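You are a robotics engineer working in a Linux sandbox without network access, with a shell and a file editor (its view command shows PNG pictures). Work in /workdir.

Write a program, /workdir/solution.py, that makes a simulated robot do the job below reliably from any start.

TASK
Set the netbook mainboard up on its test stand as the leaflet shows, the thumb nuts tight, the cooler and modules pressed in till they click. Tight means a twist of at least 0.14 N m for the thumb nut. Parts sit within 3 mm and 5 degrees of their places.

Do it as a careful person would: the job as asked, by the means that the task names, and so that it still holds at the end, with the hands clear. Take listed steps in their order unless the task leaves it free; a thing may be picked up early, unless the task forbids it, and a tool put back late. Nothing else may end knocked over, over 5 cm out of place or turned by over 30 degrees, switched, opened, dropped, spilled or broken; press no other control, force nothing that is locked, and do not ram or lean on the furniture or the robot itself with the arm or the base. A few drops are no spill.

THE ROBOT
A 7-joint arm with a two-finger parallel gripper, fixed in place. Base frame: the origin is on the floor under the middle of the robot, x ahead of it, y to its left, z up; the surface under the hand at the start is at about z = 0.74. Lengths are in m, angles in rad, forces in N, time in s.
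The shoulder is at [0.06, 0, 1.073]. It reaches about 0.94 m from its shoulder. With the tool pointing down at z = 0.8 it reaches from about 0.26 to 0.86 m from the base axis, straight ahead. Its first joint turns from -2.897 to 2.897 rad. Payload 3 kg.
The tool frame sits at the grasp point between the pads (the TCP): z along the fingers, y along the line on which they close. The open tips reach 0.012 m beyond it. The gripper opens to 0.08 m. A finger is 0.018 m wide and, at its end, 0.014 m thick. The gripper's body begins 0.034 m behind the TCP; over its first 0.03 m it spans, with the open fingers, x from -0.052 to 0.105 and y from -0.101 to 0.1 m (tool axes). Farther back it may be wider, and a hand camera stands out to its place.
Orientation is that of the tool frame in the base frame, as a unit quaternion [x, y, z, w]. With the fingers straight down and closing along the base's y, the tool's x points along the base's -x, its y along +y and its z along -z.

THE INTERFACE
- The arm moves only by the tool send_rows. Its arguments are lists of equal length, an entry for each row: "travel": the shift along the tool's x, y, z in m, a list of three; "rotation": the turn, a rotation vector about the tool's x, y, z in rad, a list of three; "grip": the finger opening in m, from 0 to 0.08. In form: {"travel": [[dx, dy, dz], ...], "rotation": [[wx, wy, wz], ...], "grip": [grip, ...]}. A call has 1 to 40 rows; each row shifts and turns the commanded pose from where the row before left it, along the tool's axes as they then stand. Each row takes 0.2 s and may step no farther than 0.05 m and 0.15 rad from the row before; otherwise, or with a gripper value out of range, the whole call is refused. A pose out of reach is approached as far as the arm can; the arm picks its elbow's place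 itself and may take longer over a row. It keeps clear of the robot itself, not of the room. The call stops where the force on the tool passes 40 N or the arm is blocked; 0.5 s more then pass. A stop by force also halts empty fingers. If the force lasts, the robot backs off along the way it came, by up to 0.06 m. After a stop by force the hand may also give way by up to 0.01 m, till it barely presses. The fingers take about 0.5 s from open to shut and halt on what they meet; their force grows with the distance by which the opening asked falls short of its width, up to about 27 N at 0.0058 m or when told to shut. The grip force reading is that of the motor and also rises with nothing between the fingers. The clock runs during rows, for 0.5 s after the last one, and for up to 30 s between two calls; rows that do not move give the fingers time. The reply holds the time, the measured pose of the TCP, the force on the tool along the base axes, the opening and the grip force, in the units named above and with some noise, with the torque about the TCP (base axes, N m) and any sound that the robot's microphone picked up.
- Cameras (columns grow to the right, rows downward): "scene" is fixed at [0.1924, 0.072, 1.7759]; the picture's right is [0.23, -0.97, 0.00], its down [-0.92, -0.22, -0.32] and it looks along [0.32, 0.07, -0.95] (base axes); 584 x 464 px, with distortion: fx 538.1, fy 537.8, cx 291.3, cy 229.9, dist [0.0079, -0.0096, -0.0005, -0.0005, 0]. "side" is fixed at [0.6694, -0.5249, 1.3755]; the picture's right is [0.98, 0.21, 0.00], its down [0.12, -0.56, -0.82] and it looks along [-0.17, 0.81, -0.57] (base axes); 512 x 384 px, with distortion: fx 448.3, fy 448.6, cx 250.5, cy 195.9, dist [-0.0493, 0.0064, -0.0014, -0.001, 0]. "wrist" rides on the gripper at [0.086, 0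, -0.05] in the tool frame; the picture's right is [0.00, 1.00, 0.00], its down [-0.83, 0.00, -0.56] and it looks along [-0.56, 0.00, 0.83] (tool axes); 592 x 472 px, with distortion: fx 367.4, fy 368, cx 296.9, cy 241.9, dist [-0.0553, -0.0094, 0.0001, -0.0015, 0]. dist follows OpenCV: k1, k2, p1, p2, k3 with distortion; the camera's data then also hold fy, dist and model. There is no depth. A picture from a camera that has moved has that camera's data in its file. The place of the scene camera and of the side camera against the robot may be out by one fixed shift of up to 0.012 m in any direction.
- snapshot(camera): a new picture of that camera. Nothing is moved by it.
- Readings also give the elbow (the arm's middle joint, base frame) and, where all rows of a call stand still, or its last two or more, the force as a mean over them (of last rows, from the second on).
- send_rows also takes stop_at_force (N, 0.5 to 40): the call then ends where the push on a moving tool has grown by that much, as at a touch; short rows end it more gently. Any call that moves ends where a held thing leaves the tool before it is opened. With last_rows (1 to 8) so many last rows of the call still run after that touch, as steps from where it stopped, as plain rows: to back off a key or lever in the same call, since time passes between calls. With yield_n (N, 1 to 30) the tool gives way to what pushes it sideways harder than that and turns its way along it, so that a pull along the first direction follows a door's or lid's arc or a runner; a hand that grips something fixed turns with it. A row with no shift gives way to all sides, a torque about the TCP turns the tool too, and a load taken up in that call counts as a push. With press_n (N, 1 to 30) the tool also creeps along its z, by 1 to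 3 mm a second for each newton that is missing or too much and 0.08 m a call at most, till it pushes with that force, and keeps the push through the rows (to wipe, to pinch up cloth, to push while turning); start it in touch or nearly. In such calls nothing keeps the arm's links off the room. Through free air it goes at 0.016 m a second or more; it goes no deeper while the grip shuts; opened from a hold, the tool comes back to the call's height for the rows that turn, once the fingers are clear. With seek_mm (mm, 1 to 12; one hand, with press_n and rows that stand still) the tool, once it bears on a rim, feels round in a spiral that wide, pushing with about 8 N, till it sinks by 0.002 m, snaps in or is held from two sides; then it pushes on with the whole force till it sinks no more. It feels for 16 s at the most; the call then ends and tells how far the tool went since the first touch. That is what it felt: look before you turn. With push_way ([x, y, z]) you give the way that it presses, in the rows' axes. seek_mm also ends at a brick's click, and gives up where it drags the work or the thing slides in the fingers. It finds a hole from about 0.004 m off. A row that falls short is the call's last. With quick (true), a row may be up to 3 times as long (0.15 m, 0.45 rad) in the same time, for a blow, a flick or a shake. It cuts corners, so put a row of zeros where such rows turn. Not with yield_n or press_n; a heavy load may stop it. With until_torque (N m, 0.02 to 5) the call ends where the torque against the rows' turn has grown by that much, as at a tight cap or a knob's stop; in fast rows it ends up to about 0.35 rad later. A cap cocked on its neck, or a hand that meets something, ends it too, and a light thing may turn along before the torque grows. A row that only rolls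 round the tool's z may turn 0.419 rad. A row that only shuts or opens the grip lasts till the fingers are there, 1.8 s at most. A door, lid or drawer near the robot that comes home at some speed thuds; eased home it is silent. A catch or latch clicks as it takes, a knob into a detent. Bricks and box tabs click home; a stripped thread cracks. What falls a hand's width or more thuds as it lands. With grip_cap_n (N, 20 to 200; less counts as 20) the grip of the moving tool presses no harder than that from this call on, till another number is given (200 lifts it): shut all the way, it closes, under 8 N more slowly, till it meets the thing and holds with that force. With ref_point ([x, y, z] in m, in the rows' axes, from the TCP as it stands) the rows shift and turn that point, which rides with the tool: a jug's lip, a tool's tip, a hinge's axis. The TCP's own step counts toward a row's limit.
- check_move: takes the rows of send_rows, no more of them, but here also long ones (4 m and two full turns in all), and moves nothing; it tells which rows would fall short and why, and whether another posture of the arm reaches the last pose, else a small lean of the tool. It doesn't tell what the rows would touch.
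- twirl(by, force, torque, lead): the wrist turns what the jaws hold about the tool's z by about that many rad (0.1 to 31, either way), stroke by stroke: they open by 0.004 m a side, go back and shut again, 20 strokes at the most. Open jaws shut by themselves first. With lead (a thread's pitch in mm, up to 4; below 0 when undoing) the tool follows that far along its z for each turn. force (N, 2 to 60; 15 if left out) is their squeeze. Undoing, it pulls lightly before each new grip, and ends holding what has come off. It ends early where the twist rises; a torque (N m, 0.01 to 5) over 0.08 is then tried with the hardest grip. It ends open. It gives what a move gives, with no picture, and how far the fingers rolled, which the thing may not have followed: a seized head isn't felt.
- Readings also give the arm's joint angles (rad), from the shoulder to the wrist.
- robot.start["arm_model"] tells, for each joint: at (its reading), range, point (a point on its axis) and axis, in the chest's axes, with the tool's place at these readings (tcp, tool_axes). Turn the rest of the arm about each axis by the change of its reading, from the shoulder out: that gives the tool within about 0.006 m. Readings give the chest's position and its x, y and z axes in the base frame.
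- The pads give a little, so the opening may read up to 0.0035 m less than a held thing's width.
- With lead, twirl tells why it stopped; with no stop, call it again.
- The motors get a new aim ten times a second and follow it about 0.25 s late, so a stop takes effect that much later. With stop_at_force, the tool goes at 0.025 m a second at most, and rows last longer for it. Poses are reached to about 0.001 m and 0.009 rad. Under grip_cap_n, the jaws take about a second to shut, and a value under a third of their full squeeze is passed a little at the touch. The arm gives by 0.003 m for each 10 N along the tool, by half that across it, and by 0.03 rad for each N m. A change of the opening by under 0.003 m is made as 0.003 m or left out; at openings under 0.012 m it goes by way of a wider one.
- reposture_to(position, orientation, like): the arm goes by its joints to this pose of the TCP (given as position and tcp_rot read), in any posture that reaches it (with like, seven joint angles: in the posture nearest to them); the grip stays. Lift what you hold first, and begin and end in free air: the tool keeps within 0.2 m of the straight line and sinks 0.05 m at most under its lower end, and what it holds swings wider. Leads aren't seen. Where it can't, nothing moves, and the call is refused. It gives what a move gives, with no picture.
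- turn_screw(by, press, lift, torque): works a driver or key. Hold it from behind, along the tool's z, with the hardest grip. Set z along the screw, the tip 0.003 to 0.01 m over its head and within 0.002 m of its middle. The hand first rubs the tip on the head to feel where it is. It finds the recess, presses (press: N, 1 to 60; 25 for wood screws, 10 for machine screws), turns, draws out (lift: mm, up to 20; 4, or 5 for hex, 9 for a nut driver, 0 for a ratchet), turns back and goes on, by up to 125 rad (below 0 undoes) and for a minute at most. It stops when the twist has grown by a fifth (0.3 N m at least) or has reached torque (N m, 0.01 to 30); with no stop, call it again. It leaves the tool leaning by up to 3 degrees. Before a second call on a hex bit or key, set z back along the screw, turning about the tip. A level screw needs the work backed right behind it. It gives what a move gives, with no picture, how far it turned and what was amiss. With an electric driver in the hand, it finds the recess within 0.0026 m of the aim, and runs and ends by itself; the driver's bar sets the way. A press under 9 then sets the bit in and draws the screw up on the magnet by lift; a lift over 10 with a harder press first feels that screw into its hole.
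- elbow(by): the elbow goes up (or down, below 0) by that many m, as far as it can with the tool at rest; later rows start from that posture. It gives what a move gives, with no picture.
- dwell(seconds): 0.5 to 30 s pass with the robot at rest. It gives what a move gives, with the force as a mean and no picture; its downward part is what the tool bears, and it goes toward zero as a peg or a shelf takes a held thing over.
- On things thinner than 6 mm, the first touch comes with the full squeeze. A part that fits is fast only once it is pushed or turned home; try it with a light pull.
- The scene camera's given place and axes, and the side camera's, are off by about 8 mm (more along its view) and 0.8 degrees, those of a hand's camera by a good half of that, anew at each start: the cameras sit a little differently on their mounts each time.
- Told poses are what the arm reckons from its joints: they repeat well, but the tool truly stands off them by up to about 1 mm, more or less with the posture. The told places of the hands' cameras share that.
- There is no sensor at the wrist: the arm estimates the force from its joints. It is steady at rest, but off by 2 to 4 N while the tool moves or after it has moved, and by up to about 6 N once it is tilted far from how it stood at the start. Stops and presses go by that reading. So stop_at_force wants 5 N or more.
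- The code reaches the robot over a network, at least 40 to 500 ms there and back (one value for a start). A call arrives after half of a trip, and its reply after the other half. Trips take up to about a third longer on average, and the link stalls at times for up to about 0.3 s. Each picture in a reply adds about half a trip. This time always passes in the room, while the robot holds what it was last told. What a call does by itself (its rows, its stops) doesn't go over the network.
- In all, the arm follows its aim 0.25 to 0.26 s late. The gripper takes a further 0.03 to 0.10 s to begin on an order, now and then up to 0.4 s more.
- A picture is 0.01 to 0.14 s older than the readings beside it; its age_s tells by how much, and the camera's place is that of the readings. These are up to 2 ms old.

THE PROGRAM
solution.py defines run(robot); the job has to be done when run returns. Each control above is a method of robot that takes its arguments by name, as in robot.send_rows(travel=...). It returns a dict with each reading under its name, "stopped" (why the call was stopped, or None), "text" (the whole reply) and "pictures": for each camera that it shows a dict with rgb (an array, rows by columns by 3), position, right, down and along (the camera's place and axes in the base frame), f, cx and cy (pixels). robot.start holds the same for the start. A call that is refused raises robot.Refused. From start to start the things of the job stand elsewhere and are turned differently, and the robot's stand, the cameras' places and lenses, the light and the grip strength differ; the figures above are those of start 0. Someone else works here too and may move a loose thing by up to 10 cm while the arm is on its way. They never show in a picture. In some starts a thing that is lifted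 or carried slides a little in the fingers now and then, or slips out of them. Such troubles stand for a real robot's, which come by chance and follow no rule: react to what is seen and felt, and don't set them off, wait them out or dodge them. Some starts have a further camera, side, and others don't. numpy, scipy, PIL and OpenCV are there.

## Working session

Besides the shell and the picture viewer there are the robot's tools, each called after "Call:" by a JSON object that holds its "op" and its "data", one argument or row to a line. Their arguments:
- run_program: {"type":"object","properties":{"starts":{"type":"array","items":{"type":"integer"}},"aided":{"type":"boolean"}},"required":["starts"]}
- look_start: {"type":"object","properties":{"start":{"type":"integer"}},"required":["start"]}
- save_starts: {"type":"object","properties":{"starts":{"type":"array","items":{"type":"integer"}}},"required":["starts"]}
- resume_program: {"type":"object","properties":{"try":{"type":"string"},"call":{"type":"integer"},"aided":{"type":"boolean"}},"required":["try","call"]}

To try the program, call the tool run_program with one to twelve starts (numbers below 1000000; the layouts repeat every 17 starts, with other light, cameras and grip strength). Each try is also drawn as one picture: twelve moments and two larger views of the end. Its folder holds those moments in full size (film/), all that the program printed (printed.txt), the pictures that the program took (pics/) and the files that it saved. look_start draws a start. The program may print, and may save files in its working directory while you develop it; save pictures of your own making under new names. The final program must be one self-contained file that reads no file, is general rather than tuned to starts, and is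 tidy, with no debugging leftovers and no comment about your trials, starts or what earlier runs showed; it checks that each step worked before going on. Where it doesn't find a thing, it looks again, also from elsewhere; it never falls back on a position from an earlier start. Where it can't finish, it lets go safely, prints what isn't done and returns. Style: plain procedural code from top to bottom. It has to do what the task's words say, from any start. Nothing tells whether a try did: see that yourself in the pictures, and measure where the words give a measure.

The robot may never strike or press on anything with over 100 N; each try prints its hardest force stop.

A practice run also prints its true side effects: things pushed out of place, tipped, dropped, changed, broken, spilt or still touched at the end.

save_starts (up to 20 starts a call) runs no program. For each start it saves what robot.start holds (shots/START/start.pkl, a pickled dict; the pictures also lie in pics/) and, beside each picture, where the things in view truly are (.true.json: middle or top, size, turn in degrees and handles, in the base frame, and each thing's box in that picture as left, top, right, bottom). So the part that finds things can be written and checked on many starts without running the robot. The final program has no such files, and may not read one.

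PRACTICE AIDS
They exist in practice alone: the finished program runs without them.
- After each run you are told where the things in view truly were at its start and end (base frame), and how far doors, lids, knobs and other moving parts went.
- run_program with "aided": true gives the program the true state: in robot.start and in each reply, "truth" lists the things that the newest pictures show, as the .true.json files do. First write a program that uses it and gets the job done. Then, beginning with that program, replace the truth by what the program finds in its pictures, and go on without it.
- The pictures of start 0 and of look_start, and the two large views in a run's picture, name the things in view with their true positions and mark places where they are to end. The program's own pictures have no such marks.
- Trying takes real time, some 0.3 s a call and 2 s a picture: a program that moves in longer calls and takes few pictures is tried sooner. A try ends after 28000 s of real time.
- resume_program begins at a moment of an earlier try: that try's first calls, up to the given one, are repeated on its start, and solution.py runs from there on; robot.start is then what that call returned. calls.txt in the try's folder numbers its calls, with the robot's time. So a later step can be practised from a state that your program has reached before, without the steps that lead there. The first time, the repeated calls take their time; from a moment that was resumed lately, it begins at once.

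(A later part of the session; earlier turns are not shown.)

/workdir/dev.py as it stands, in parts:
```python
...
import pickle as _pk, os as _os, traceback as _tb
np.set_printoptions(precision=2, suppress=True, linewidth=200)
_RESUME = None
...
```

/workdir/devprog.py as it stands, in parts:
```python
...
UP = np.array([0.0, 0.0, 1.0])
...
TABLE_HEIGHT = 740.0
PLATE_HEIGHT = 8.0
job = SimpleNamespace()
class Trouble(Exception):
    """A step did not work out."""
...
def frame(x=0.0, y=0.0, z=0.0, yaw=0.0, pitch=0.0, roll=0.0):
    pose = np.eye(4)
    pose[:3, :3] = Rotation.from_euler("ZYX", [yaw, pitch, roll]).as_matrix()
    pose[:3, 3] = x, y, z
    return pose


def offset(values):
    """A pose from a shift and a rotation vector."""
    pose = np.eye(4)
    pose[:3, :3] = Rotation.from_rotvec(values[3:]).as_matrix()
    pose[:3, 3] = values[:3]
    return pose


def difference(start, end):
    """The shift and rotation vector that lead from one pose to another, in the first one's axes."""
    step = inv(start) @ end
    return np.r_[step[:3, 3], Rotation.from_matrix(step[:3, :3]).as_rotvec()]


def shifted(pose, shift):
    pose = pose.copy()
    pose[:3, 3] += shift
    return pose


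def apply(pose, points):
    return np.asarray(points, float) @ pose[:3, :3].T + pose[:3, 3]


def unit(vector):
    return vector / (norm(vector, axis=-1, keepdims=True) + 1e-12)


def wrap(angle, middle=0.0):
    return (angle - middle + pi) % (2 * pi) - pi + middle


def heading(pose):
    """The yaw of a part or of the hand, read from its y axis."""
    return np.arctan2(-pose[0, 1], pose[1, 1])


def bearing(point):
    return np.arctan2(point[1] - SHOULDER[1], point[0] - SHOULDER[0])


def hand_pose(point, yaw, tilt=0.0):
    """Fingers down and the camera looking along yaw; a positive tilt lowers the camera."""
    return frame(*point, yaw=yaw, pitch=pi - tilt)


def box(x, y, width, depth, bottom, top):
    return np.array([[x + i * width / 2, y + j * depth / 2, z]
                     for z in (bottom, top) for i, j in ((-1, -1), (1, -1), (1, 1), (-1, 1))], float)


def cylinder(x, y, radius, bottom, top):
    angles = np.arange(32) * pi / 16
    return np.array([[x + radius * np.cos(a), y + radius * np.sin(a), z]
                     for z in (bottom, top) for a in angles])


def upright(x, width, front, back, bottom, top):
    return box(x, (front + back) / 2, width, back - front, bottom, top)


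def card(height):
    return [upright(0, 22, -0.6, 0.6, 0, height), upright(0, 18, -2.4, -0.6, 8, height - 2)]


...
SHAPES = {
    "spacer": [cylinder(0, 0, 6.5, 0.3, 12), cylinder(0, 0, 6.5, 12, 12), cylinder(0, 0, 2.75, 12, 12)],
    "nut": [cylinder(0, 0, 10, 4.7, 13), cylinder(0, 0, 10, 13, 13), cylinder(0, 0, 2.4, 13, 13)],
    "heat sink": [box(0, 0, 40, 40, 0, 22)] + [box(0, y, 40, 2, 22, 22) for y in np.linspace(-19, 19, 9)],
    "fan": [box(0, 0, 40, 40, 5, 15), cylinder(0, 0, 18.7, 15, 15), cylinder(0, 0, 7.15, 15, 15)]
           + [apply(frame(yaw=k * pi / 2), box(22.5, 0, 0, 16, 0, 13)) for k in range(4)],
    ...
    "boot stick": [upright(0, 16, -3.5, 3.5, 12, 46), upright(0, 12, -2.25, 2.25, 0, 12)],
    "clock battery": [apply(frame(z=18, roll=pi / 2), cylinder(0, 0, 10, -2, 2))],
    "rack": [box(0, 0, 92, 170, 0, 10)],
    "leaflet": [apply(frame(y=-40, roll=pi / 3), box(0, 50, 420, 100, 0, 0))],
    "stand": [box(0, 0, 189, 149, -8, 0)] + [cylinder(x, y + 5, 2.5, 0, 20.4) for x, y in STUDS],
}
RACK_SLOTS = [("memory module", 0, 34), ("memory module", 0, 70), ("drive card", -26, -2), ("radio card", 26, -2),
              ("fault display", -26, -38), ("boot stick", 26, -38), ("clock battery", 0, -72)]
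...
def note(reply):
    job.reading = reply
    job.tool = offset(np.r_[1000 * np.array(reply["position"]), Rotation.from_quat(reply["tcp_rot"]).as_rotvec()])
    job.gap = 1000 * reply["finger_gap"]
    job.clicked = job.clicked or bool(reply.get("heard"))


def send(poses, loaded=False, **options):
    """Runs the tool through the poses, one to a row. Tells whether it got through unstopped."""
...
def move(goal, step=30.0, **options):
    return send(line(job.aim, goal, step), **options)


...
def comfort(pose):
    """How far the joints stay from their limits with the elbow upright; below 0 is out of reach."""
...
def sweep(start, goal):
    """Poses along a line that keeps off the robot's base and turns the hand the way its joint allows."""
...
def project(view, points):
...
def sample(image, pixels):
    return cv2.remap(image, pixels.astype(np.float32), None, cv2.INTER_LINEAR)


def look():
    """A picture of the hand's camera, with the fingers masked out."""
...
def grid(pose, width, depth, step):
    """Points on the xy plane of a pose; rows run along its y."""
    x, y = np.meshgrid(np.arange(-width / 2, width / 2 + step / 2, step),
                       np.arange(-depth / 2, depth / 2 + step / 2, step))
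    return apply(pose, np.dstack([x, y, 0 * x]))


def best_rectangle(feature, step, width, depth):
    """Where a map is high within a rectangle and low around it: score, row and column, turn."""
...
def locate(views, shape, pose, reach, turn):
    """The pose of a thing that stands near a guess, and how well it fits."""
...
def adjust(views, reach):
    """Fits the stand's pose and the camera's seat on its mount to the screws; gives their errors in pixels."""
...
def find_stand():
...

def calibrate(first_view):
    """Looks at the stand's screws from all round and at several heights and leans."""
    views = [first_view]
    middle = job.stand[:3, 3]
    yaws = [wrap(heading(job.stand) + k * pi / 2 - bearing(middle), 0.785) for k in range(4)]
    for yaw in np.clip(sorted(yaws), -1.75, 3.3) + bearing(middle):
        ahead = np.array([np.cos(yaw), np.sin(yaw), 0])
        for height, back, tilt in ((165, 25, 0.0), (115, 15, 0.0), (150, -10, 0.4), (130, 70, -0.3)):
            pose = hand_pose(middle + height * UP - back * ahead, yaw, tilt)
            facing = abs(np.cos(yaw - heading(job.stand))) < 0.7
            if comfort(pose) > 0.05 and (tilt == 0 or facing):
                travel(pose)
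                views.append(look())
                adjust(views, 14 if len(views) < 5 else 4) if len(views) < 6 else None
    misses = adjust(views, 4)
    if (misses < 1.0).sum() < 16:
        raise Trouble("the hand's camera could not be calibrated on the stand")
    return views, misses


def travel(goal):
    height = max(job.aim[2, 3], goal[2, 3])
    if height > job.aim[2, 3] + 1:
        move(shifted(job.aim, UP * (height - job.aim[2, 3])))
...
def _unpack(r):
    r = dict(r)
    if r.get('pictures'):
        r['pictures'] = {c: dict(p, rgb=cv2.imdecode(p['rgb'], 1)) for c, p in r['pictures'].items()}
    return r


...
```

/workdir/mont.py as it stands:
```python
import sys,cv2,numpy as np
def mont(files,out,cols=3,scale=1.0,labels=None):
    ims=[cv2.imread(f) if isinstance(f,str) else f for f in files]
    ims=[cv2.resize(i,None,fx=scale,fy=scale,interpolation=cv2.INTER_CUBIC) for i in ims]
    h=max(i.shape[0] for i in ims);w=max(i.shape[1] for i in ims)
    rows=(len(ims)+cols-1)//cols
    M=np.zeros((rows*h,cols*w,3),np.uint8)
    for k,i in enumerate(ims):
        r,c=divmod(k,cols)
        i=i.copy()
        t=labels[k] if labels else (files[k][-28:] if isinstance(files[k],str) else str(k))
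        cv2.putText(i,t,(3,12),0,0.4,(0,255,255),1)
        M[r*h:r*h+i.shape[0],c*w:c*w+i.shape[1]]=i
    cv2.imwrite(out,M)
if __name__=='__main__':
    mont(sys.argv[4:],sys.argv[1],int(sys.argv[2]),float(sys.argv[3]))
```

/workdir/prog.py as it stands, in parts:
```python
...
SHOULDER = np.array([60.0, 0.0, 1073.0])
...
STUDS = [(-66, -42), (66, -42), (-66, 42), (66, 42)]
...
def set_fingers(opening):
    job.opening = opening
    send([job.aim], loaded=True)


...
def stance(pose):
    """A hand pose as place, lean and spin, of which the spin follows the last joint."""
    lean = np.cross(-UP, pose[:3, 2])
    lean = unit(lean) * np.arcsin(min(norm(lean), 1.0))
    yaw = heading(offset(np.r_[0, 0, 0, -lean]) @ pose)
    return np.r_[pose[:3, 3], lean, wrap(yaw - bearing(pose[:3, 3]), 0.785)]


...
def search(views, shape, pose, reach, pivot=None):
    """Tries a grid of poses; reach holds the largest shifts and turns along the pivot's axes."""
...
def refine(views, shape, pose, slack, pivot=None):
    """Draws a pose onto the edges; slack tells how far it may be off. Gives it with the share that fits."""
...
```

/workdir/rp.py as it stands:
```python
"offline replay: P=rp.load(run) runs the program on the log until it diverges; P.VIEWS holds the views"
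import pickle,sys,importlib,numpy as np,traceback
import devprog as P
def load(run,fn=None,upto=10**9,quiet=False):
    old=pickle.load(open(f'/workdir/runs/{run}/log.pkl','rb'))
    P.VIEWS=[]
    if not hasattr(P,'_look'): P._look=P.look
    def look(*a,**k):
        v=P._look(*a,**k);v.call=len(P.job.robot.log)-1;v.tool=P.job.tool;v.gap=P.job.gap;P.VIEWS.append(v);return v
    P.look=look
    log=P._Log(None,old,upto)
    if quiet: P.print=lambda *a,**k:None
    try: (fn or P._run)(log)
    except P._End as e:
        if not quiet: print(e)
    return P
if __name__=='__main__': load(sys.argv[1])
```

View /workdir/tmp/a.png

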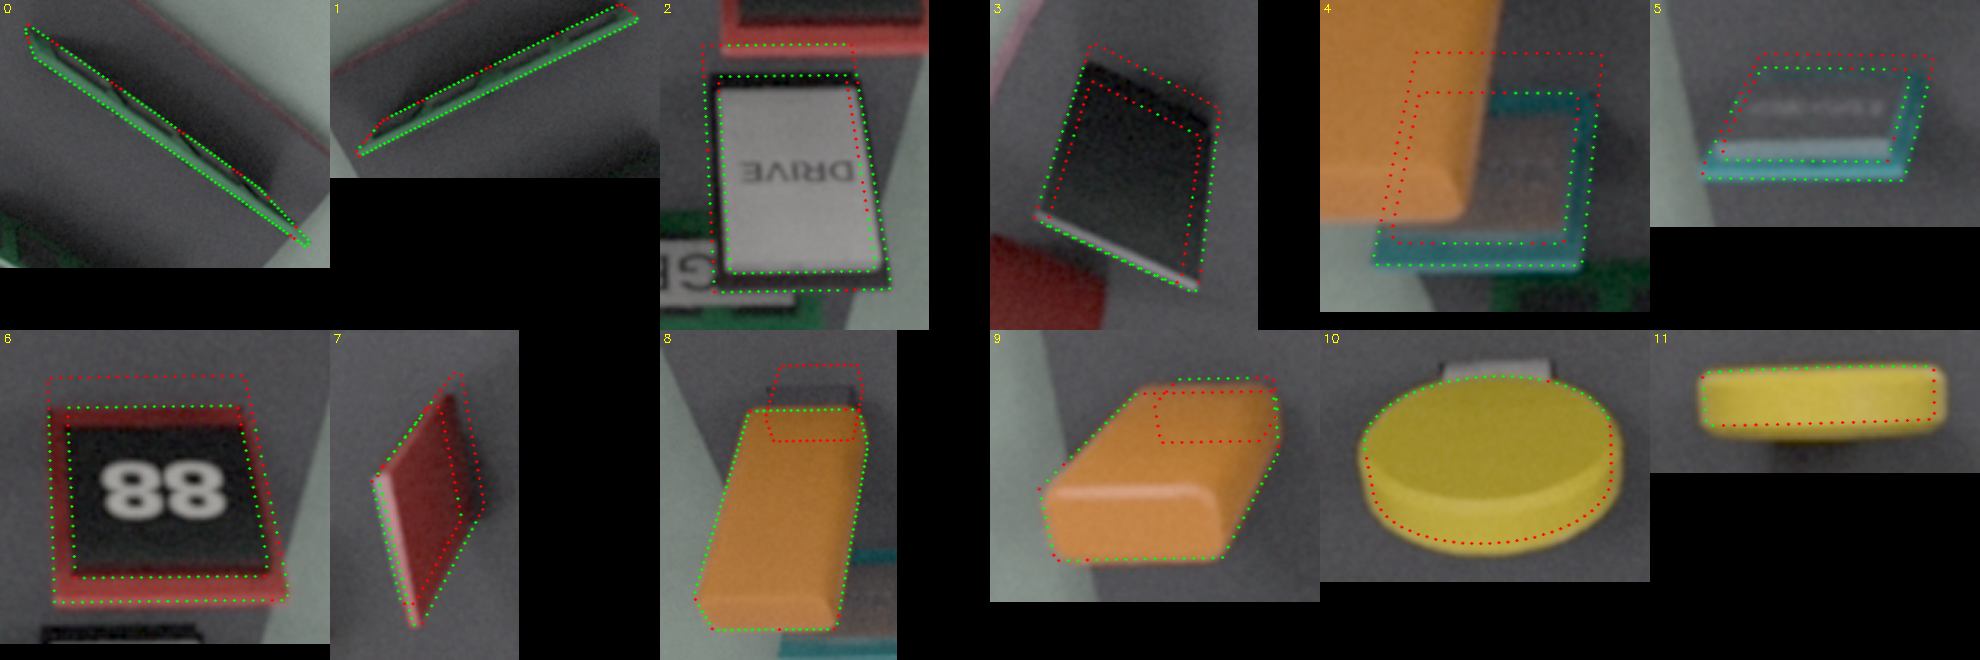

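```bash
cd /workdir && python3 - <<'E'
s=open('src/d_stand.py').read()
a=s.index('def calibrate')
s=s[:a]+'''def calibrate(first_view):
    """Looks at the stand's screws from all round and at several heights and leans."""
    views = [first_view]
    middle = job.stand[:3, 3]
    spins = [wrap(heading(job.stand) + k * pi / 2 - bearing(middle), 0.785) for k in range(4)]
    for yaw in np.clip(sorted(spins), -1.75, 3.3) + bearing(middle):
        ahead = np.array([np.cos(yaw), np.sin(yaw), 0])
        sideways = abs(np.cos(yaw - heading(job.stand))) > 0.7
        for height, back, tilt in ((165, 25, 0.0), (115, 15, 0.0), (130, 50, 0.3), (110, 15, -0.4)):
            pose = hand_pose(middle + height * UP - back * ahead, yaw, tilt)
            if comfort(pose) > 0.05 and not (tilt and sideways):
                travel(pose)
                views.append(look())
        adjust(views, 14)
    misses = adjust(views, 3)
    if (misses < 1.0).sum() < 16:
        raise Trouble("the hand's camera could not be calibrated on the stand")
    job.table = job.stand[2, 3] - PLATE_HEIGHT
    job.things = [new_thing("stand", job.stand, fitted=True)]
    log('stand', job.stand[:3, 3], np.degrees(heading(job.stand)).round(2), (difference(np.eye(4), job.eye) * [1, 1, 1, 1e3, 1e3, 1e3]).round(1), len(views), len(misses), np.median(misses).round(2), misses.max().round(1))  # dbg


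'''
open('src/d_stand.py','w').write(s)
s=open('src/a_shapes.py').read()
s=s.replace('cylinder(0, 0, 10, -2, 2))]','cylinder(0, 0, 10.4, -2.4, 2.4)), upright(0, 10, -1.5, 1.5, 0, 8)]')
s=s.replace('upright(0, 18, -2.4, -0.6, 8, height - 2)','upright(0, 18.5, -2.4, -0.6, 9, height - 2.5)')
s=s.replace('''    "stand":''','''    "rest": [box(0, 0, 156, 108, -24, -2)],
    "stand":''')
s=s.rstrip()+'''

# Where the fingers take a part: its width between them, the grasp point, and the hand's yaws against the part.
ROUND, SQUARE, EDGEWISE = np.arange(24) * pi / 12, np.arange(4) * pi / 2, (pi / 2, -pi / 2)
GRIPS = {
    "spacer": (12.5, (0, 0, 15), ROUND),
    "nut": (19.6, (0, 0, 18.5), ROUND),
    "board": (41.5, (17, 0, 15), EDGEWISE),
    "heat sink": (40, (0, 0, 22), SQUARE),
    "fan": (45, (0, 0, 16), SQUARE),
    "memory module": (67.6, (0, 0, 25), EDGEWISE),
    "drive card": (22, (0, 0, 34), EDGEWISE),
    "radio card": (22, (0, 0, 25), EDGEWISE),
    "fault display": (22, (0, 0, 27), EDGEWISE),
    "boot stick": (16, (0, 0, 37), EDGEWISE),
    "clock battery": (20.5, (0, 0, 22), EDGEWISE),
}

# The parts that click in, in the leaflet's order: their places on the board and the turns that look alike.
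PRESSED = [
    ("heat sink", frame(-24, 0, 1.5), (0, pi)),
    ("fan", frame(-24, 0, 18.5), SQUARE),
    ("memory module", frame(14, 12, 0, pi / 2), (0,)),
    ("memory module", frame(35, 12, 0, pi / 2), (0,)),
    ("radio card", frame(-24, -43, 0), (0,)),
    ("drive card", frame(-24, 43, 0), (0,)),
    ("fault display", frame(24, -44, 0), (0,)),
    ("clock battery", frame(-66, 0, 0, pi / 2), (0,)),
    ("boot stick", frame(60, 0, 0, pi / 2), (0,)),
]


def new_thing(name, pose, fitted=False, slot=None):
    return SimpleNamespace(name=name, pose=pose, fitted=fitted, slot=slot)


def skeleton(name):
    """Points along the edges of a thing, for judging the room around it."""
    if name == "leaflet":
        x, along = np.meshgrid(np.arange(-215, 216, 10), np.arange(0, 330, 10))
        return apply(frame(y=-40, roll=pi / 3), np.c_[x.ravel(), along.ravel(), 0 * x.ravel()])
    rings = [ring for piece in SHAPES[name] for ring in piece.reshape(2, -1, 3)]
    points = np.vstack([np.linspace(a, b, int(norm(b - a) / 3) + 2) for ring in rings
                        for a, b in zip(ring, np.roll(ring, 1, axis=0))])
    return points[np.unique(np.round(points / 2), axis=0, return_index=True)[1]]


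SKELETONS = {name: skeleton(name) for name in SHAPES}


'''
open('src/a_shapes.py','w').write(s)
E
cat >> src/b_arm.py <<'E'
def obstacles(names=None, without=None):
    return np.vstack([np.zeros((0, 3))] + [apply(thing.pose, SKELETONS[thing.name]) for thing in job.things
                                           if thing is not without and (names is None or thing.name in names)])


def clearance(pose, opening, points):
    """The least distance between the points and the hand, taken as boxes that reach back up the arm."""
    half = opening / 2
    boxes = np.array([(-9, 9, half, half + 15, 12.2), (-10, 10, half, half + 21, -6), (-11, 11, half, half + 27, -14),
                      (-24, 24, -102, 102, -34), (-33, 33, -102, 102, -55), (-53, 0, -25, 25, -42),
                      (74, 111, -15, 15, -42), (0, 90, -8, 8, -62), (-50, 85, -70, 70, -105)]).T[..., None]
    x, y, z = apply(inv(pose), points).T
    gaps = np.stack([np.maximum(boxes[0] - x, x - boxes[1]),
                     np.maximum(boxes[2] - abs(y), abs(y) - boxes[3]), z - boxes[4]])
    return (norm(np.maximum(gaps, 0), axis=0) + np.minimum(gaps.max(0), 0)).min(initial=99)


def raised(pose):
    """The pose lifted to where the hand and its load pass over everything but the leaflet."""
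    load = np.zeros((1, 3)) if job.held is None else apply(job.hold, SKELETONS[job.held.name])
    lowest = min(apply(pose, load)[:, 2].min(), pose[2, 3] - 15)
    return shifted(pose, UP * max(0, job.table + 78 - lowest))


def travel(goal):
    """Goes up and over to a pose above the goal, drawing back from the leaflet on the way where need be."""
    start, end = raised(job.aim), raised(goal)
    if start[2, 3] > job.aim[2, 3] + 1:
        move(start, 15)
    leaflet = obstacles(["leaflet"])
    routes = [sweep(start, end)]
    for thing in job.things:
        for margin in (20, 70, 120) if thing.name == "leaflet" else ():
            via = [shifted(pose, -thing.pose[:3, 1] * max(0, apply(inv(thing.pose), pose[:3, 3])[1] + 40 + margin))
                   for pose in (start, end)]
            routes.append(sweep(start, via[0]) + sweep(via[0], via[1]) + sweep(via[1], end))
    route = max(routes, key=lambda poses: min([20] + [clearance(pose, 80, leaflet) for pose in poses]))
    if not send(route) and job.held is None:
        log('travel stopped', job.reading["stopped"])  # dbg
    if abs(job.reading["joint angles"][2]) > 0.7:
        log('elbow', job.reading["joint angles"])  # dbg


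E
cat > src/e_survey.py <<'E'
# ---------------------------------------------------------------- finding the loose things

SURVEY_STEP = 2.0
# For each thing: the colour that marks it, the size of that patch, its level, the turns to try, and how many there are.
LOOSE = {
    "leaflet": ("paper", 420, 80, 0, (0, pi), 1),
    "board": ("blue", 156, 108, 24, (0, pi), 1),
    "rack": ("dark", 92, 170, 0, (0, pi), 1),
    "heat sink": ("warm", 42, 42, 0, SQUARE[:2], 1),
    "fan": ("dark", 42, 42, 0, (0, pi / 8, pi / 4, -pi / 8), 1),
    "nut": ("warm", 19, 19, 0, (0,), 4),
    "spacer": ("white", 12, 12, 0, (0,), 4),
}


def survey_views(turn):
    views = []
    for x, y in ((0, 110), (-260, 110), (-260, -130), (0, -130), (260, -130), (260, 110)):
        target = apply(job.stand, (x, y, 0))
        yaws = heading(job.stand) + pi / 2 + turn + np.array([0, 0.5, -0.5, 1, -1, 1.5, -1.5, 2, -2, 3])
        poses = [hand_pose(target + [-85 * np.cos(yaw), -85 * np.sin(yaw), 285 if turn else 262], yaw) for yaw in yaws]
        pose = max(poses, key=lambda pose: min(comfort(pose), 0.15))
        if comfort(pose) > 0:
            travel(pose)
            views.append(look())
    return views


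def colour_maps(views, points):
    """A plan of the table from above, split into the colours of the things. Also gives the table's extent."""
    total, weights = 0, 1e-9
    for view in views:
        pixels = project(view, points)
        weight = (sample(view.free, pixels) * unit(view.pose[:3, 3] - points)[..., 2] ** 10)[..., None]
        total, weights = total + weight * sample(cv2.blur(view.image, (2, 2)), pixels), weights + weight
    colour = np.log(total / weights + 6)
    green = np.minimum(colour[..., 1] - colour[..., 0], colour[..., 1] - colour[..., 2])
    colour -= np.median(colour[green > np.percentile(green, 70)], axis=0)
    red, blue, light = colour[..., 0] - colour[..., 1], colour[..., 2] - colour[..., 1], colour.mean(2)

    bare = cv2.erode((cv2.blur(np.hypot(red, blue), (3, 3)) < 0.08).astype(np.uint8), np.ones((7, 7)))
    labels = cv2.connectedComponents(bare)[1]
    large = np.flatnonzero(np.bincount(labels.ravel())[1:] > 1500) + 1
    table = np.zeros_like(bare)
    cv2.fillConvexPoly(table, cv2.convexHull(cv2.findNonZero(np.isin(labels, large).astype(np.uint8))), 1)

    def above(values, low, span):
        return np.clip((values - low) / span, 0, 1)

    warm, cold = above(red - blue, 0.2, 0.25), above(blue - red, 0.25, 0.25)
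    grey = above(red + blue, 0.05, 0.12) * (1 - warm)
    maps = {"warm": warm, "blue": cold, "dark": above(-light, 0.35, 0.3) * (1 - cold) * (1 - warm),
            "white": grey * above(light, -0.1, 0.3), "paper": np.maximum(grey, cold)}
    return {name: (values * cv2.dilate(table, np.ones((13, 13)))).astype(np.float32)
            for name, values in maps.items()}, table


def racked_shape(name):
    return [np.maximum(piece, [-99, -99, 6]) for piece in SHAPES[name]]


def slot_pose(rack, x, y):
    return rack @ frame(x, y + 0.5, 4, roll=0.05)


def full_shape(name):
    """The rack is told from its reverse by what still stands in it."""
    if name != "rack":
        return SHAPES[name]
    return SHAPES[name] + [apply(slot_pose(np.eye(4), x, y), piece) for item, x, y in job.racked
                           for piece in racked_shape(item)]


def survey(views):
    """Finds everything that is not yet fitted."""
    points = grid(job.stand @ frame(0, 10, -2), 840, 600, SURVEY_STEP)
    maps, table = colour_maps(views, points)
    job.bare = points[cv2.erode(table, np.ones((31, 31)), borderValue=0) > 0]
    job.things = [thing for thing in job.things if thing.fitted]

    def strike_out(pose, width, depth):
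        x, y, _ = np.moveaxis(apply(inv(pose), points), -1, 0)
        for values in maps.values():
            values[(abs(x) < width / 2) & (abs(y) < depth / 2)] = 0

    strike_out(job.stand, 197, 157)
    for name, (colour, width, depth, level, turns, count) in LOOSE.items():
        wanted = count - sum(thing.name == name for thing in job.things)
        for _ in range(wanted + 2):
            if wanted == 0:
                break
            match, cell, turn = best_rectangle(maps[colour], SURVEY_STEP, width, depth)
            if match < 0.2:
                break
            guesses = [frame(*points[cell][:2], job.table + level, heading(job.stand) + turn + extra) for extra in turns]
            pose, fit = max((locate(views, full_shape(name), guess, 14, 0 if len(turns) == 1 else 0.2 if width < 50 else 0.06)
                             for guess in guesses), key=lambda result: result[1])
            log(' ', name, apply(inv(job.stand), pose[:3, 3]).round(0), np.degrees(wrap(heading(pose) - heading(job.stand))).round(), 'match %.2f fit %.2f' % (match, fit))  # dbg
            if fit < 0.2:
                maps[colour][max(cell[0] - 8, 0):cell[0] + 8, max(cell[1] - 8, 0):cell[1] + 8] = 0
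                continue
            wanted -= 1
            job.things.append(new_thing(name, pose))
            if name == "leaflet":
                strike_out(pose @ frame(y=150), 450, 390)
            else:
                strike_out(pose, width + 16, depth + 16)
            if name == "rack":
                job.things += [new_thing(slot[0], slot_pose(pose, *slot[1:]), slot=slot) for slot in job.racked]


E
cat > src/z_run.py <<'E'
def log(*words):  # dbg
    print(*words)  # dbg


def run(robot):
    job.robot, job.clicked, job.opening, job.eye = robot, False, 80.0, np.eye(4)
    job.things, job.held, job.table, job.racked = [], None, TABLE_HEIGHT, list(RACK_SLOTS)
    note(robot.start)
    job.aim = job.tool
    calibrate(find_stand())
    survey(survey_views(0))
E
./build; cat > t6.py <<'E'
import rp,sys,cv2,numpy as np,time,pickle
from devprog import *
from mont import mont
import devprog as P
def old_views(run):
    L=pickle.load(open(f'runs/{run}/log.pkl','rb'));out=[]
    class R:
        def snapshot(s,camera): return P._unpack(cur)
    job.robot=R();job.clicked=False;job.eye=np.eye(4)
    for n,kw,cur in L[1:]:
        if n=='snapshot': out.append(look())
        else: note(cur)
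    return out
if __name__=='__main__':
  for run,st,eye in (('012_start17',frame(487.58,303.33,748.64,np.radians(-45.04)),[-1.2,-.8,-11.6,-2.5e-3,4.2e-3,.9e-3]),('012_start21',frame(452.57,339.1,748.3,np.radians(-45.03)),[2.9,-4.4,-4.6,-5.4e-3,4.9e-3,6.9e-3])):
    V=old_views(run)[-6:]
    for v in V: v.pose=v.told@offset(np.array(eye))
    job.stand=st;job.table=st[2,3]-8;job.things=[new_thing('stand',st,True)];job.racked=list(RACK_SLOTS)
    t=time.process_time();survey(V);print(time.process_time()-t)
E
time python3 t6.py
```

```text
  leaflet [-25. 182.  -4.] 3.0 match 0.54 fit 0.48
  board [-229.  -43.   15.] 34.0 match 0.68 fit 0.49
  rack [194. -36.  -8.] 9.0 match 0.83 fit 0.47
  heat sink [327. 168.  -8.] 120.0 match 0.79 fit 0.50
  fan [302. -36.  -9.] 166.0 match 0.74 fit 0.40
  nut [-113. -212.   -8.] 177.0 match 0.94 fit 0.52
  nut [  -1. -142.   -8.] 177.0 match 0.94 fit 0.54
  nut [ 342. -143.   -8.] 159.0 match 0.93 fit 0.52
  nut [ 365. -101.   -8.] 147.0 match 0.93 fit 0.47
  spacer [ 133. -203.   -8.] 90.0 match 0.79 fit 0.59
  spacer [ -49. -183.   -8.] 114.0 match 0.79 fit 0.58
  spacer [-121.   74.   -8.] 90.0 match 0.75 fit 0.54
  spacer [113. 100.  -8.] 90.0 match 0.71 fit 0.55
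7.8310500759999995
  leaflet [-12. 192.  -9.] -2.0 match 0.53 fit 0.46
  board [-253.  -16.   15.] -21.0 match 0.63 fit 0.54
  rack [235.  -1.  -8.] -2.0 match 0.85 fit 0.49
  heat sink [ 219. -137.   -8.] -140.0 match 0.86 fit 0.68
  fan [  77. -182.   -8.] 124.0 match 0.71 fit 0.43
  nut [ 336. -192.   -8.] 165.0 match 0.94 fit 0.56
  nut [ 288. -163.   -8.] 177.0 match 0.94 fit 0.56
  nut [131. -14.  -9.] 177.0 match 0.94 fit 0.55
  nut [ 290. -213.   -8.] 177.0 match 0.94 fit 0.57
  spacer [ 155. -176.   -8.] 90.0 match 0.85 fit 0.59
  spacer [  22. -112.   -8.] 141.0 match 0.84 fit 0.56
  spacer [ -14. -130.   -8.] 90.0 match 0.81 fit 0.54
  spacer [-141.  119.   -8.] 90.0 match 0.77 fit 0.58
7.3721889570000005
real	0m18.708s
user	0m16.791s
sys	0m0.458s
```

```bash
cd /workdir && cat > src/f_handle.py <<'E'
# ---------------------------------------------------------------- picking up and setting down

def merit(pose, width, margins, points):
    """How well the hand fits at a pose and on the way down to it (below 0: not at all), and the opening for it."""
    ease = min(comfort(pose), comfort(shifted(pose, 70 * UP))) / 0.25
    if ease < 0:
        return ease, 0
    points = points[norm(points - pose[:3, 3], axis=1) < 330]
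    rooms = [(min(clearance(pose, width + 2 * margin, points), 2 * margin) / 10, width + 2 * margin) for margin in margins]
    room, opening = max(rooms)
    return min(ease, room, 1) + 0.1 * min(max(room, 0), 1), min(opening, 80)


def best_seat(thing, hold, seats):
    """Of the seats that look alike, the one where the hand fits best."""
    points = obstacles(without=thing)
    rated = [(merit(seat @ inv(hold), GRIPS[thing.name][0], (3,), points)[0]
              - 0.03 * abs(stance(seat @ inv(hold))[6] - stance(thing.pose @ inv(hold))[6]), seat) for seat in seats]
    return max(rated, key=lambda pair: pair[0])


def plan_grasp(thing, seats):
    """The grasp, relative to the thing, its opening, and whether it serves to seat the thing without a regrasp."""
    width, centre, yaws = GRIPS[thing.name]
    points = obstacles(without=thing)
    margins = (3.3,) if thing.name == "board" else (6, 3)
    grasps = []
    for tilt in (0, -0.1, 0.1, -0.2, 0.2, -0.3, 0.3, -0.4, -0.5, -0.6, -0.7, -0.8):
        height = 15 if tilt and thing.name == "nut" else centre[2]
        height += 12.2 * (np.cos(tilt) - 1) + 9 * abs(np.sin(tilt))
        for yaw in yaws:
            grasp = hand_pose((centre[0], centre[1], height), yaw, tilt)
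            value, opening = merit(thing.pose @ grasp, width, margins, points)
            if value > 0:
                grasps.append((value - 0.7 * abs(tilt), tilt, grasp, opening))
        if len(grasps) > 3 and max(entry[0] for entry in grasps) > 1:
            break
    plans = []
    for value, tilt, grasp, opening in sorted(grasps, key=lambda entry: -entry[0])[:10]:
        fits = best_seat(thing, inv(grasp), seats)[0]
        direct = fits > 0 and abs(tilt) <= (0 if thing.name == "nut" else 0.41)
        if direct or thing.slot is None:
            plans.append((value + 0.3 * fits * direct, grasp, opening, direct))
    if not plans:
        raise Trouble(f"there is no room to grasp the {thing.name}")
    return max(plans, key=lambda plan: plan[0])[1:]


def sight(thing, view):
    """Finds the thing again in a close picture; tells whether it is there."""
    if thing.slot is None:
        pose, fit = locate([view], SHAPES[thing.name], thing.pose, 10, 0 if GRIPS[thing.name][2] is ROUND else 0.15)
    else:
        rack = next(other for other in job.things if other.name == "rack")
        rack.pose, fit = locate([view], full_shape("rack"), rack.pose, 6, 0.04)
        for other in job.things:
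            if other.slot is not None:
                other.pose = slot_pose(rack.pose, *other.slot[1:])
        pose, fit = refine([view], racked_shape(thing.name), thing.pose, (0.5, 0.5, 0.3, 0.04, 0.01, 0.01))
    log('  sight', thing.name, difference(thing.pose, pose) * [1, 1, 1, 57, 57, 57], 'fit %.2f' % fit)  # dbg
    if fit > 0.25:
        thing.pose = pose
    return fit > 0.25


def descend(goal, step=4.0, force=8):
    """Goes to a pose below, stopping at a touch; tells whether it got there."""
    return move(goal, step, stop_at_force=force)


def pick_up(thing, seats):
    """Grasps and lifts a thing. Tells whether the grasp serves to seat it."""
    for _ in range(3):
        grasp, opening, direct = plan_grasp(thing, seats)
        expected = thing.pose
        job.opening = opening
        travel(shifted(thing.pose @ grasp, 55 * UP))
        above = look()
        if not sight(thing, above):
            raise Trouble(f"the {thing.name} is not where it was")
        if norm(difference(expected, thing.pose) * [1, 1, 1, 40, 40, 40]) < 4:
            break
    log('  grasp tilt %.1f spin %.2f open %.0f direct %s' % (np.arcsin(norm(grasp[:2, 2])), stance(thing.pose @ grasp)[6], opening, direct), 'q', job.reading["joint angles"])  # dbg
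    goal = thing.pose @ grasp
    move(shifted(goal, UP * (job.aim[2, 3] - goal[2, 3])))
    if not descend(goal) and job.tool[2, 3] > goal[2, 3] + 2:
        raise Trouble(f"the hand was blocked on its way to the {thing.name}")
    shape = SHAPES[thing.name] if thing.slot is None else racked_shape(thing.name)
    slack = (2, 2, 1, 0, 0, 0.03) if thing.slot is None else (0.7, 1, 0.5, 0.04, 0.005, 0.01)
    pose, fit = refine([above, look()], shape, thing.pose, slack)
    log('  close', difference(thing.pose, pose) * [1, 1, 1, 57, 57, 57], 'fit %.2f' % fit, 'tool', difference(goal, job.tool)[:3])  # dbg
    thing.pose = pose
    set_fingers(0)
    if abs(job.gap - GRIPS[thing.name][0]) > 3:
        raise Trouble(f"the fingers missed the {thing.name}")
    hold = inv(job.tool) @ thing.pose
    hold[1, 3] -= apply(hold, GRIPS[thing.name][1])[1]
    job.held, job.hold = thing, hold
    log('  gap %.1f' % job.gap, difference(inv(grasp), hold) * [1, 1, 1, 57, 57, 57])  # dbg
    move(shifted(job.aim, 12 * UP), 2)
    if thing.slot is not None:
        job.racked.remove(thing.slot)
        thing.slot = None
    job.things.remove(thing)
    return direct


def check_hold():
    if abs(job.gap - GRIPS[job.held.name][0]) > 3:
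        raise Trouble(f"the {job.held.name} slipped out of the fingers")


def measure_hold():
    """Sees how the held part sits in the fingers now."""
    view, shape = look(), SHAPES[job.held.name]
    expected = job.tool @ job.hold
    near, near_fit = refine([view], shape, expected, (0.5, 0.3, 0.5, 0.005, 0.01, 0.01), job.tool)
    far = search([view], shape, expected, (7, 0, 9, 0, 0.25, 0), job.tool)
    far, far_fit = refine([view], shape, far, (2, 0.3, 2, 0.005, 0.05, 0.01), job.tool)
    log('  hold near', difference(job.tool, near @ inv(job.hold)) * [1, 1, 1, 57, 57, 57], '%.2f' % near_fit, 'far', difference(job.tool, far @ inv(job.hold)) * [1, 1, 1, 57, 57, 57], '%.2f' % far_fit)  # dbg
    job.hold = inv(job.tool) @ (far if far_fit > near_fit + 0.06 else near)


def height_over(seat):
    return (job.tool @ job.hold)[2, 3] - seat[2, 3]


def bring_over(seats, height):
    """Carries the held part to a little above its seat; gives the seat chosen."""
    seat = best_seat(job.held, job.hold, seats)[1]
    travel(seat @ inv(job.hold))
    check_hold()
    descend(shifted(seat, UP * (height + 10)) @ inv(job.hold))
    check_hold()
    measure_hold()
    return seat


def lower(seat, height, nudge):
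    """Lowers the held part from a height onto its seat, off to the side by a nudge; gives the height left."""
    target = shifted(seat @ inv(job.hold), apply(frame(yaw=heading(job.aim)), (*nudge, 0)))
    descend(shifted(target, UP * (height + 5)), 3)
    descend(shifted(target, UP * (height + 2)), 1.5)
    error = (target - job.tool)[:3, 3] * [1, 1, 0]
    descend(shifted(target, 0.7 * error - 1.5 * UP), 1.2, 7)
    check_hold()
    log('  lower', nudge, 'err', error[:2], 'end', (job.tool - target)[:3, 3], 'F', job.reading["ft_force"], bool(job.reading["stopped"]))  # dbg
    return height_over(seat)


def let_go():
    """Takes the load off, opens a little and rises; the thing is then taken to be where it was held."""
    thing = job.held
    move(job.tool, loaded=True)
    thing.pose = job.tool @ job.hold
    set_fingers(min(80, GRIPS[thing.name][0] + 7))
    job.held = None
    job.things.append(thing)
    move(shifted(job.aim, 55 * UP), 8)
    return thing


def set_aside():
    """Stands the held thing on a free spot of the table that the upright hand can reach."""
    spots = job.bare[::37]
    spots = spots[abs(norm((spots - SHOULDER)[:, :2], axis=1) - 560) < 170]
    points = obstacles()[::3]
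    room = np.array([norm((points - spot)[:, :2], axis=1).min() for spot in spots])
    order = np.argsort(norm(spots - job.tool[:3, 3], axis=1) - 8 * np.minimum(room, 75))
    turn = heading(job.tool @ job.hold) - bearing(job.tool[:3, 3])
    seats = [frame(x, y, job.table, turn + bearing((x, y))) for x, y, _ in spots[order[:200:4]]]
    seat = bring_over(seats, 0)
    lower(seat, 0, (0, 0))
    let_go().pose = seat


E
cat > src/g_steps.py <<'E'
# ---------------------------------------------------------------- the steps of the leaflet

NUDGES = [(0, 0), (1.2, 0), (-1.2, 0), (0, 1.2), (0, -1.2), (2.4, 0), (-2.4, 0)]


def is_seated(thing, seat):
    pose, fit = refine([look()], SHAPES[thing.name], seat, (1.5, 1.5, 0.7, 0.01, 0.01, 0.01))
    log('  seated', difference(seat, pose) * [1, 1, 1, 57, 57, 57], 'fit %.2f' % fit)  # dbg
    thing.pose = pose
    return fit > 0.2 and norm(difference(seat, pose)[:3]) < 2.5


def slide_on(seats, stud_height):
    """Lets a spacer or the board down over the studs."""
    seat = bring_over(seats, stud_height)
    for nudge in NUDGES:
        if lower(seat, stud_height, nudge) < 2:
            return is_seated(let_go(), seat)
    return False


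def screw_on(seats):
    """Sets a nut on its stud and turns it tight."""
    seat = bring_over(seats, 6.5)
    if not any(lower(seat, 6.5, nudge) < 5.6 for nudge in NUDGES):
        return False
    nut, job.held = job.held, None
    job.things.append(nut)
    tight = False
    for _ in range(6):
        note(job.robot.twirl(by=31, force=15, torque=0.25, lead=0.8))
        job.aim, job.opening = job.tool, job.gap
        log('  twirl', (job.tool - seat)[:3, 3], job.reading["stopped"], job.reading.get("heard"))  # dbg
        tight = "torque asked" in (job.reading["stopped"] or "")
        if tight:
            break
    move(shifted(job.aim, 55 * UP), 8)
    return is_seated(nut, seat) and tight


def press_home(seats):
    """Pushes a part into its socket till it clicks."""
    seat = bring_over(seats, 11)
    for nudge in NUDGES:
        job.clicked = False
        lower(seat, 11, nudge)
        rest = job.reading["ft_force"][2]
        while not job.clicked and job.reading["ft_force"][2] - rest < 28 and height_over(seat) > -6:
            if not move(shifted(job.aim, -1.5 * UP), loaded=True):
                break
            check_hold()
        log('  press', (job.tool @ job.hold - seat)[:3, 3], job.reading["ft_force"], job.clicked)  # dbg
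        if job.clicked:
            is_seated(let_go(), seat)
            return True
        move(shifted(job.tool, 12 * UP), 4)
        measure_hold()
    return False


def fit_part(name, seats, finish):
    """Fetches a part and finishes it on its seat, looking for it anew whenever something goes wrong."""
    for attempt in range(6):
        try:
            loose = [thing for thing in job.things if thing.name == name and not thing.fitted]
            if not loose:
                raise Trouble(f"no {name} was found")
            thing = min(loose, key=lambda thing: thing.slot[2] if thing.slot else norm(thing.pose[:2, 3] - seats[0][:2, 3]))
            log(name, 't %.0f' % job.reading["t"], 'call', len(job.robot.log))  # dbg
            while not pick_up(thing, seats):
                set_aside()
            if finish(seats):
                thing.fitted = True
                return thing
            raise Trouble(f"the {name} did not go home")
        except Trouble as trouble:
            print(trouble)
            if job.held is not None and job.gap > 3:
                raise
            job.held = None
            set_fingers(80 if job.gap > 70 else job.gap + 6)
            move(raised(job.aim), 10)
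            survey(survey_views(attempt * 1.3))
    raise Trouble(f"the {name} is not fitted")


def assemble():
    calibrate(find_stand())
    survey(survey_views(0))
    for x, y in STUDS[::-1]:
        fit_part("spacer", [job.stand @ frame(x, y + 5, 0, yaw) for yaw in ROUND], lambda seats: slide_on(seats, 20.4))
    board = fit_part("board", [job.stand @ frame(0, 5, 14)], lambda seats: slide_on(seats, 8.4))
    for x, y in STUDS[::-1]:
        fit_part("nut", [job.stand @ frame(x, y + 5, 14, yaw) for yaw in ROUND], screw_on)
    views = []
    for turn in (0.5 * pi, pi):
        travel(hand_pose(board.pose[:3, 3] + 90 * UP, heading(board.pose) + turn))
        views.append(look())
    board.pose, fit = refine(views, SHAPES["board"], job.stand @ frame(0, 5, 14), (1, 1, 0.3, 0, 0, 0.01))
    log('board', difference(job.stand @ frame(0, 5, 14), board.pose) * [1, 1, 1, 57, 57, 57], fit)  # dbg
    for name, place, turns in PRESSED:
        fit_part(name, [board.pose @ place @ frame(yaw=turn) for turn in turns], press_home)


E
cat > src/z_run.py <<'E'
def log(*words):  # dbg
    print(*words)  # dbg


def run(robot):
    job.robot, job.clicked, job.opening, job.eye = robot, False, 80.0, np.eye(4)
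    job.things, job.held, job.table, job.racked = [], None, TABLE_HEIGHT, list(RACK_SLOTS)
    note(robot.start)
    job.aim = job.tool
    try:
        assemble()
        print("The mainboard is set up.")
    except Trouble as trouble:
        print("Not finished:", trouble)
    move(raised(job.aim), 10)
E
sed -i 's/np.set_printoptions(precision=2/np.set_printoptions(precision=1/' dev.py; ./build; cat > t7.py <<'E'
from t6 import *
for run,st,eye in (('012_start17',frame(487.58,303.33,748.64,np.radians(-45.04)),[-1.2,-.8,-11.6,-2.5e-3,4.2e-3,.9e-3]),):
    V=old_views(run)[-6:]
    for v in V: v.pose=v.told@offset(np.array(eye))
    job.stand=st;job.table=st[2,3]-8;job.things=[new_thing('stand',st,True)];job.racked=list(RACK_SLOTS);job.held=None
    P.log=lambda *a:None
    survey(V)
    B=st@frame(0,5,14)
    for t in job.things:
        if t.name in GRIPS:
            seats=[B@frame(66,42,0,y) for y in ROUND] if t.name in('nut','spacer') else [B] if t.name=='board' else [B@p@frame(yaw=u) for n,p,tu in PRESSED if n==t.name for u in tu]
            t0=time.process_time();g,o,d=plan_grasp(t,seats);print(t.name,stance(t.pose@g)*[1,1,1,57,57,57,57],o,d,round(time.process_time()-t0,2),round(clearance(t.pose@g,o,obstacles(without=t)),1))
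E
python3 t7.py
```

```text
board [312.7 431.8 778.8   0.   -0.    0.   19.6] 48.1 True 0.03 67.9
memory module [618.6 167.6 770.2  -2.3   1.7   0.   37.5] 79.6 True 0.04 7.2
memory module [639.5 196.9 770.2  -2.3   1.7   0.   35.5] 79.6 True 0.04 7.2
drive card [576.2 153.1 778.4   2.3  -1.7   0.   37.7] 34 True 0.03 9.0
radio card [618.7 123.1 771.9 -16.2  11.6   0.   41.8] 34 True 0.02 0.9
fault display [555.5 124.1 771.4   2.3  -1.7   0.   40.1] 28 True 0.03 3.0
boot stick [597.5  93.5 781.4   2.3  -1.7   0.   44.3] 28 True 0.01 10.8
clock battery [556.9  81.5 767.9  -7.    5.    0.   44.9] 32.5 True 0.03 7.0
heat sink [837.8 190.9 763.9  -3.  -11.    0.  150.4] 52 True 0.05 37.3
fan [675.7  64.  756.1   0.    0.   -0.  114.4] 57 True 0.02 23.1
nut [257.6 233.8 756.3  -2.6   5.1   0.  -22.7] 31.6 False 0.28 34.3
nut [386.3 204.3 758.8   0.    0.   -0.   99.4] 31.6 True 0.28 32.2
nut [628.3 -40.  759.1   0.    0.   -0.  147.2] 31.6 True 0.26 11.0
nut [673.8 -26.3 759.1   0.    0.   -0.  148.6] 31.6 True 0.26 12.4
spacer [438.   66.1 755.4   0.   -0.    0.   34.9] 24.5 True 0.27 52.2
spacer [323.6 209.2 755.5   0.   -0.    0.   30.4] 24.5 True 0.27 19.9
spacer [454.9 441.1 756.9  11.4  -0.    0.   41.6] 24.5 True 0.53 10.0
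spacer [638.1 294.3 755.2   0.   -0.    0.   17.9] 24.5 True 0.16 16.6
```

```bash
cd /workdir && python3 - <<'E'
s=open('src/b_arm.py').read()
a=s.index('def clearance');b=s.index('def raised')
s=s[:a]+'''def clearance(pose, opening, points):
    """The least distance between the points and the hand, taken as boxes that reach back up the arm."""
    x, y, z = apply(inv(pose), points).T
    finger = (-9.5, 9.5, opening / 2, opening / 2 + 15 + 0.75 * np.clip(-6 - z, 0, 16), 12.2)
    least = 99.0
    for x0, x1, y0, y1, front in (finger, (-24, 24, -1, 102, -34), (-33, 33, -1, 102, -55), (-53, 0, -1, 25, -42),
                                  (74, 111, -1, 15, -42), (0, 90, -1, 8, -62), (-50, 85, -1, 70, -105)):
        gaps = np.stack([np.maximum(x0 - x, x - x1), np.maximum(y0 - abs(y), abs(y) - y1), z - front])
        least = (norm(np.maximum(gaps, 0), axis=0) + np.minimum(gaps.max(0), 0)).min(initial=least)
    return least


'''+s[b:]
open('src/b_arm.py','w').write(s)
s=open('src/f_handle.py').read()
a=s.index('    ease = min(');b=s.index('def best_seat')
s=s[:a]+'''    ease = min(comfort(pose), comfort(shifted(pose, 70 * UP)))
    if ease < 0:
        return ease, 0
    points = points[norm(points - pose[:3, 3], axis=1) < 330]
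    room, opening = max((min(clearance(pose, width + 2 * margin, points), 2 * margin), width + 2 * margin)
                        for margin in margins)
    return min(ease / 0.12, room / 5, 1) * (1 + 0.005 * min(room, 12) + 0.1 * min(ease, 0.4)), min(opening, 80)


'''+s[b:]
s=s.replace("grasps.append((value - 0.7 * abs(tilt), tilt, grasp, opening))","spin = stance(thing.pose @ grasp)[6]\n                grasps.append((value - abs(tilt) - 0.01 * abs(spin), tilt, grasp, opening))")
s=s.replace("if len(grasps) > 3 and max(entry[0] for entry in grasps) > 1:","if sum(entry[0] > 1 for entry in grasps) > 3:")
open('src/f_handle.py','w').write(s)
s=open('src/a_shapes.py').read()
r='    ("radio card", frame(-24, -43, 0), (0,)),\n';d='    ("drive card", frame(-24, 43, 0), (0,)),\n'
s=s.replace(r+d,d+r)
r='    ("clock battery", frame(-66, 0, 0, pi / 2), (0,)),\n';d='    ("boot stick", frame(60, 0, 0, pi / 2), (0,)),\n'
s=s.replace(r+d,d+r)
open('src/a_shapes.py','w').write(s)
E
./build; python3 t7.py | cut -c1-100 | head -12
```

```text
board [312.7 431.8 778.8   0.   -0.    0.   19.6] 48.1 True 0.03 67.9
memory module [618.6 167.6 769.4   2.3  -1.7   0.   37.5] 79.6 True 0.04 6.4
memory module [639.6 196.9 769.4   2.3  -1.7   0.   35.5] 79.6 True 0.04 6.3
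drive card [576.2 153.1 778.4   2.3  -1.7   0.   37.7] 34 True 0.03 9.0
radio card [618.7 123.2 770.9  -7.    5.    0.   41.8] 28 True 0.03 5.2
fault display [555.5 124.1 771.4   2.3  -1.7   0.   40.1] 28 True 0.03 5.3
boot stick [597.5  93.5 781.4   2.3  -1.7   0.   44.3] 28 True 0.03 12.0
clock battery [557.   81.6 766.4   2.3  -1.7   0.   44.9] 32.5 True 0.03 4.8
heat sink [837.8 190.9 763.2  -1.5  -5.5   0.  -28.7] 52 True 0.05 37.7
fan [675.7  64.  756.1   0.   -0.    0.   24.9] 57 True 0.09 15.8
nut [257.6 233.8 756.3  -4.8   3.1   0.    7.1] 31.6 False 0.45 31.9
nut [386.3 204.3 758.8   0.   -0.    0.   -5.1] 31.6 True 0.28 37.7
```

Call:
{"op": "run_program", "data": {
  "starts": [17]
}}

```text
start 17: the program ran to its end; ended at 83 s after 43 calls; force stops 0; side effects: mb spacer3 is still touched; picture: runs/013_start17/film.png
truly, at the start (base frame, m): nylon spacer middle [0.455, 0.442, 0.746], turned -36.0 degrees; nylon spacer middle [0.324, 0.21, 0.746], turned -6.0 degrees; nylon spacer middle [0.439, 0.067, 0.746], turned -104.0 degrees; nylon spacer middle [0.639, 0.295, 0.746], turned -164.0 degrees; netbook mainboard middle [0.296, 0.436, 0.769], turned -11.0 degrees; thumb nut middle [0.387, 0.205, 0.746], turned 34.0 degrees; thumb nut middle [0.675, -0.025, 0.746], turned -30.0 degrees; thumb nut middle [0.258, 0.234, 0.746], turned -161.0 degrees; thumb nut middle [0.63, -0.039, 0.746], turned 70.0 degrees; copper heat sink middle [0.839, 0.192, 0.751], turned 75.0 degrees; clip-on fan middle [0.676, 0.065, 0.747], turned -149.0 degrees; memory module middle [0.64, 0.198, 0.759], turned -126.0 degrees; memory module middle [0.619, 0.168, 0.759], turned -126.0 degrees; drive card middle [0.577, 0.153, 0.765], turned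 -36.0 degrees; radio card middle [0.619, 0.123, 0.759], turned -36.0 degrees; fault code display middle [0.556, 0.124, 0.761], turned -36.0 degrees
truly, at the end (base frame, m): nylon spacer middle [0.455, 0.442, 0.746], turned -36.0 degrees; nylon spacer middle [0.324, 0.21, 0.746], turned -6.0 degrees; nylon spacer middle [0.439, 0.067, 0.746], turned -104.0 degrees; nylon spacer middle [0.639, 0.295, 0.758], turned -163.0 degrees; netbook mainboard middle [0.296, 0.436, 0.769], turned -11.0 degrees; thumb nut middle [0.387, 0.205, 0.746], turned 34.0 degrees; thumb nut middle [0.675, -0.025, 0.746], turned -30.0 degrees; thumb nut middle [0.258, 0.234, 0.746], turned -161.0 degrees; thumb nut middle [0.63, -0.039, 0.746], turned 70.0 degrees; copper heat sink middle [0.839, 0.192, 0.751], turned 75.0 degrees; clip-on fan middle [0.676, 0.065, 0.747], turned -149.0 degrees; memory module middle [0.64, 0.198, 0.759], turned -126.0 degrees; memory module middle [0.619, 0.168, 0.759], turned -126.0 degrees; drive card middle [0.577, 0.153, 0.765], turned -36.0 degrees; radio card middle [0.619, 0.123, 0.759], turned -36.0 degrees; fault code display middle [0.556, 0.124, 0.761], turned -36.0 degrees
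stand [487.7 303.4 748.8] -44.87 [ -1.2  -1.  -11.7  -3.8   4.4  -2.2] 12 46 0.32 0.8
elbow [0.679, -0.243, -0.735, 2.433, -0.213, 0.901, -0.693]
  leaflet [-25. 179.  -8.] 2.0 match 0.54 fit 0.36
  board [-229.  -42.   15.] 34.0 match 0.67 fit 0.46
  rack [194. -36.  -8.] 9.0 match 0.83 fit 0.46
  heat sink [327. 168.  -8.] 120.0 match 0.79 fit 0.51
  fan [302. -37.  -8.] 166.0 match 0.73 fit 0.39
  nut [  -2. -142.   -8.] 177.0 match 0.94 fit 0.51
  nut [-114. -212.   -8.] 177.0 match 0.94 fit 0.49
  nut [ 342. -144.   -8.] 165.0 match 0.94 fit 0.53
  nut [ 364. -102.   -8.] 147.0 match 0.93 fit 0.45
  spacer [-120.   75.   -8.] 90.0 match 0.79 fit 0.50
  spacer [ 132. -203.   -8.] 90.0 match 0.77 fit 0.59
  spacer [ -50. -182.   -8.] 141.0 match 0.76 fit 0.55
  spacer [113. 100.  -8.] 90.0 match 0.68 fit 0.51
spacer t 62 call 37
  sight spacer [ 0.6 -0.2 -0.1  0.   0.  -0. ] fit 0.57
  grasp tilt 0.0 spin 0.05 open 24 direct True q [0.927, 0.696, -0.497, 1.806, 0.463, 0.756, -0.342]
  close [-0.2  0.2  0.4  0.   0.  -0.3] fit 0.59 tool [-0. -1. -1.]
  gap 12.1 [-0.4  0.1 -0.7  0.1  0.2 -0.3]
 run
    _run(log)
    ~~~~^^^^^
  File "solution.py", line 959, in run
    assemble()
    ~~~~~~~~^^
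  File "solution.py", line 935, in assemble
    fit_part("spacer", [job.stand @ frame(x, y + 5, 0, yaw) for yaw in ROUND], lambda seats: slide_on(seats, 20.4))
    ~~~~~~~~^^^^^^^^^^^^^^^^^^^^^^^^^^^^^^^^^^^^^^^^^^^^^^^^^^^^^^^^^^^^^^^^^^^^^^^^^^^^^^^^^^^^^^^^^^^^^^^^^^^^^^^
  File "solution.py", line 914, in fit_part
    while not pick_up(thing, seats):
              ~~~~~~~^^^^^^^^^^^^^^
  File "solution.py", line 772, in pick_up
    job.things.remove(thing)
    ~~~~~~~~~~~~~~~~~^^^^^^^
ValueError: The truth value of an array with more than one element is ambiguous. Use a.any() or a.all()
```

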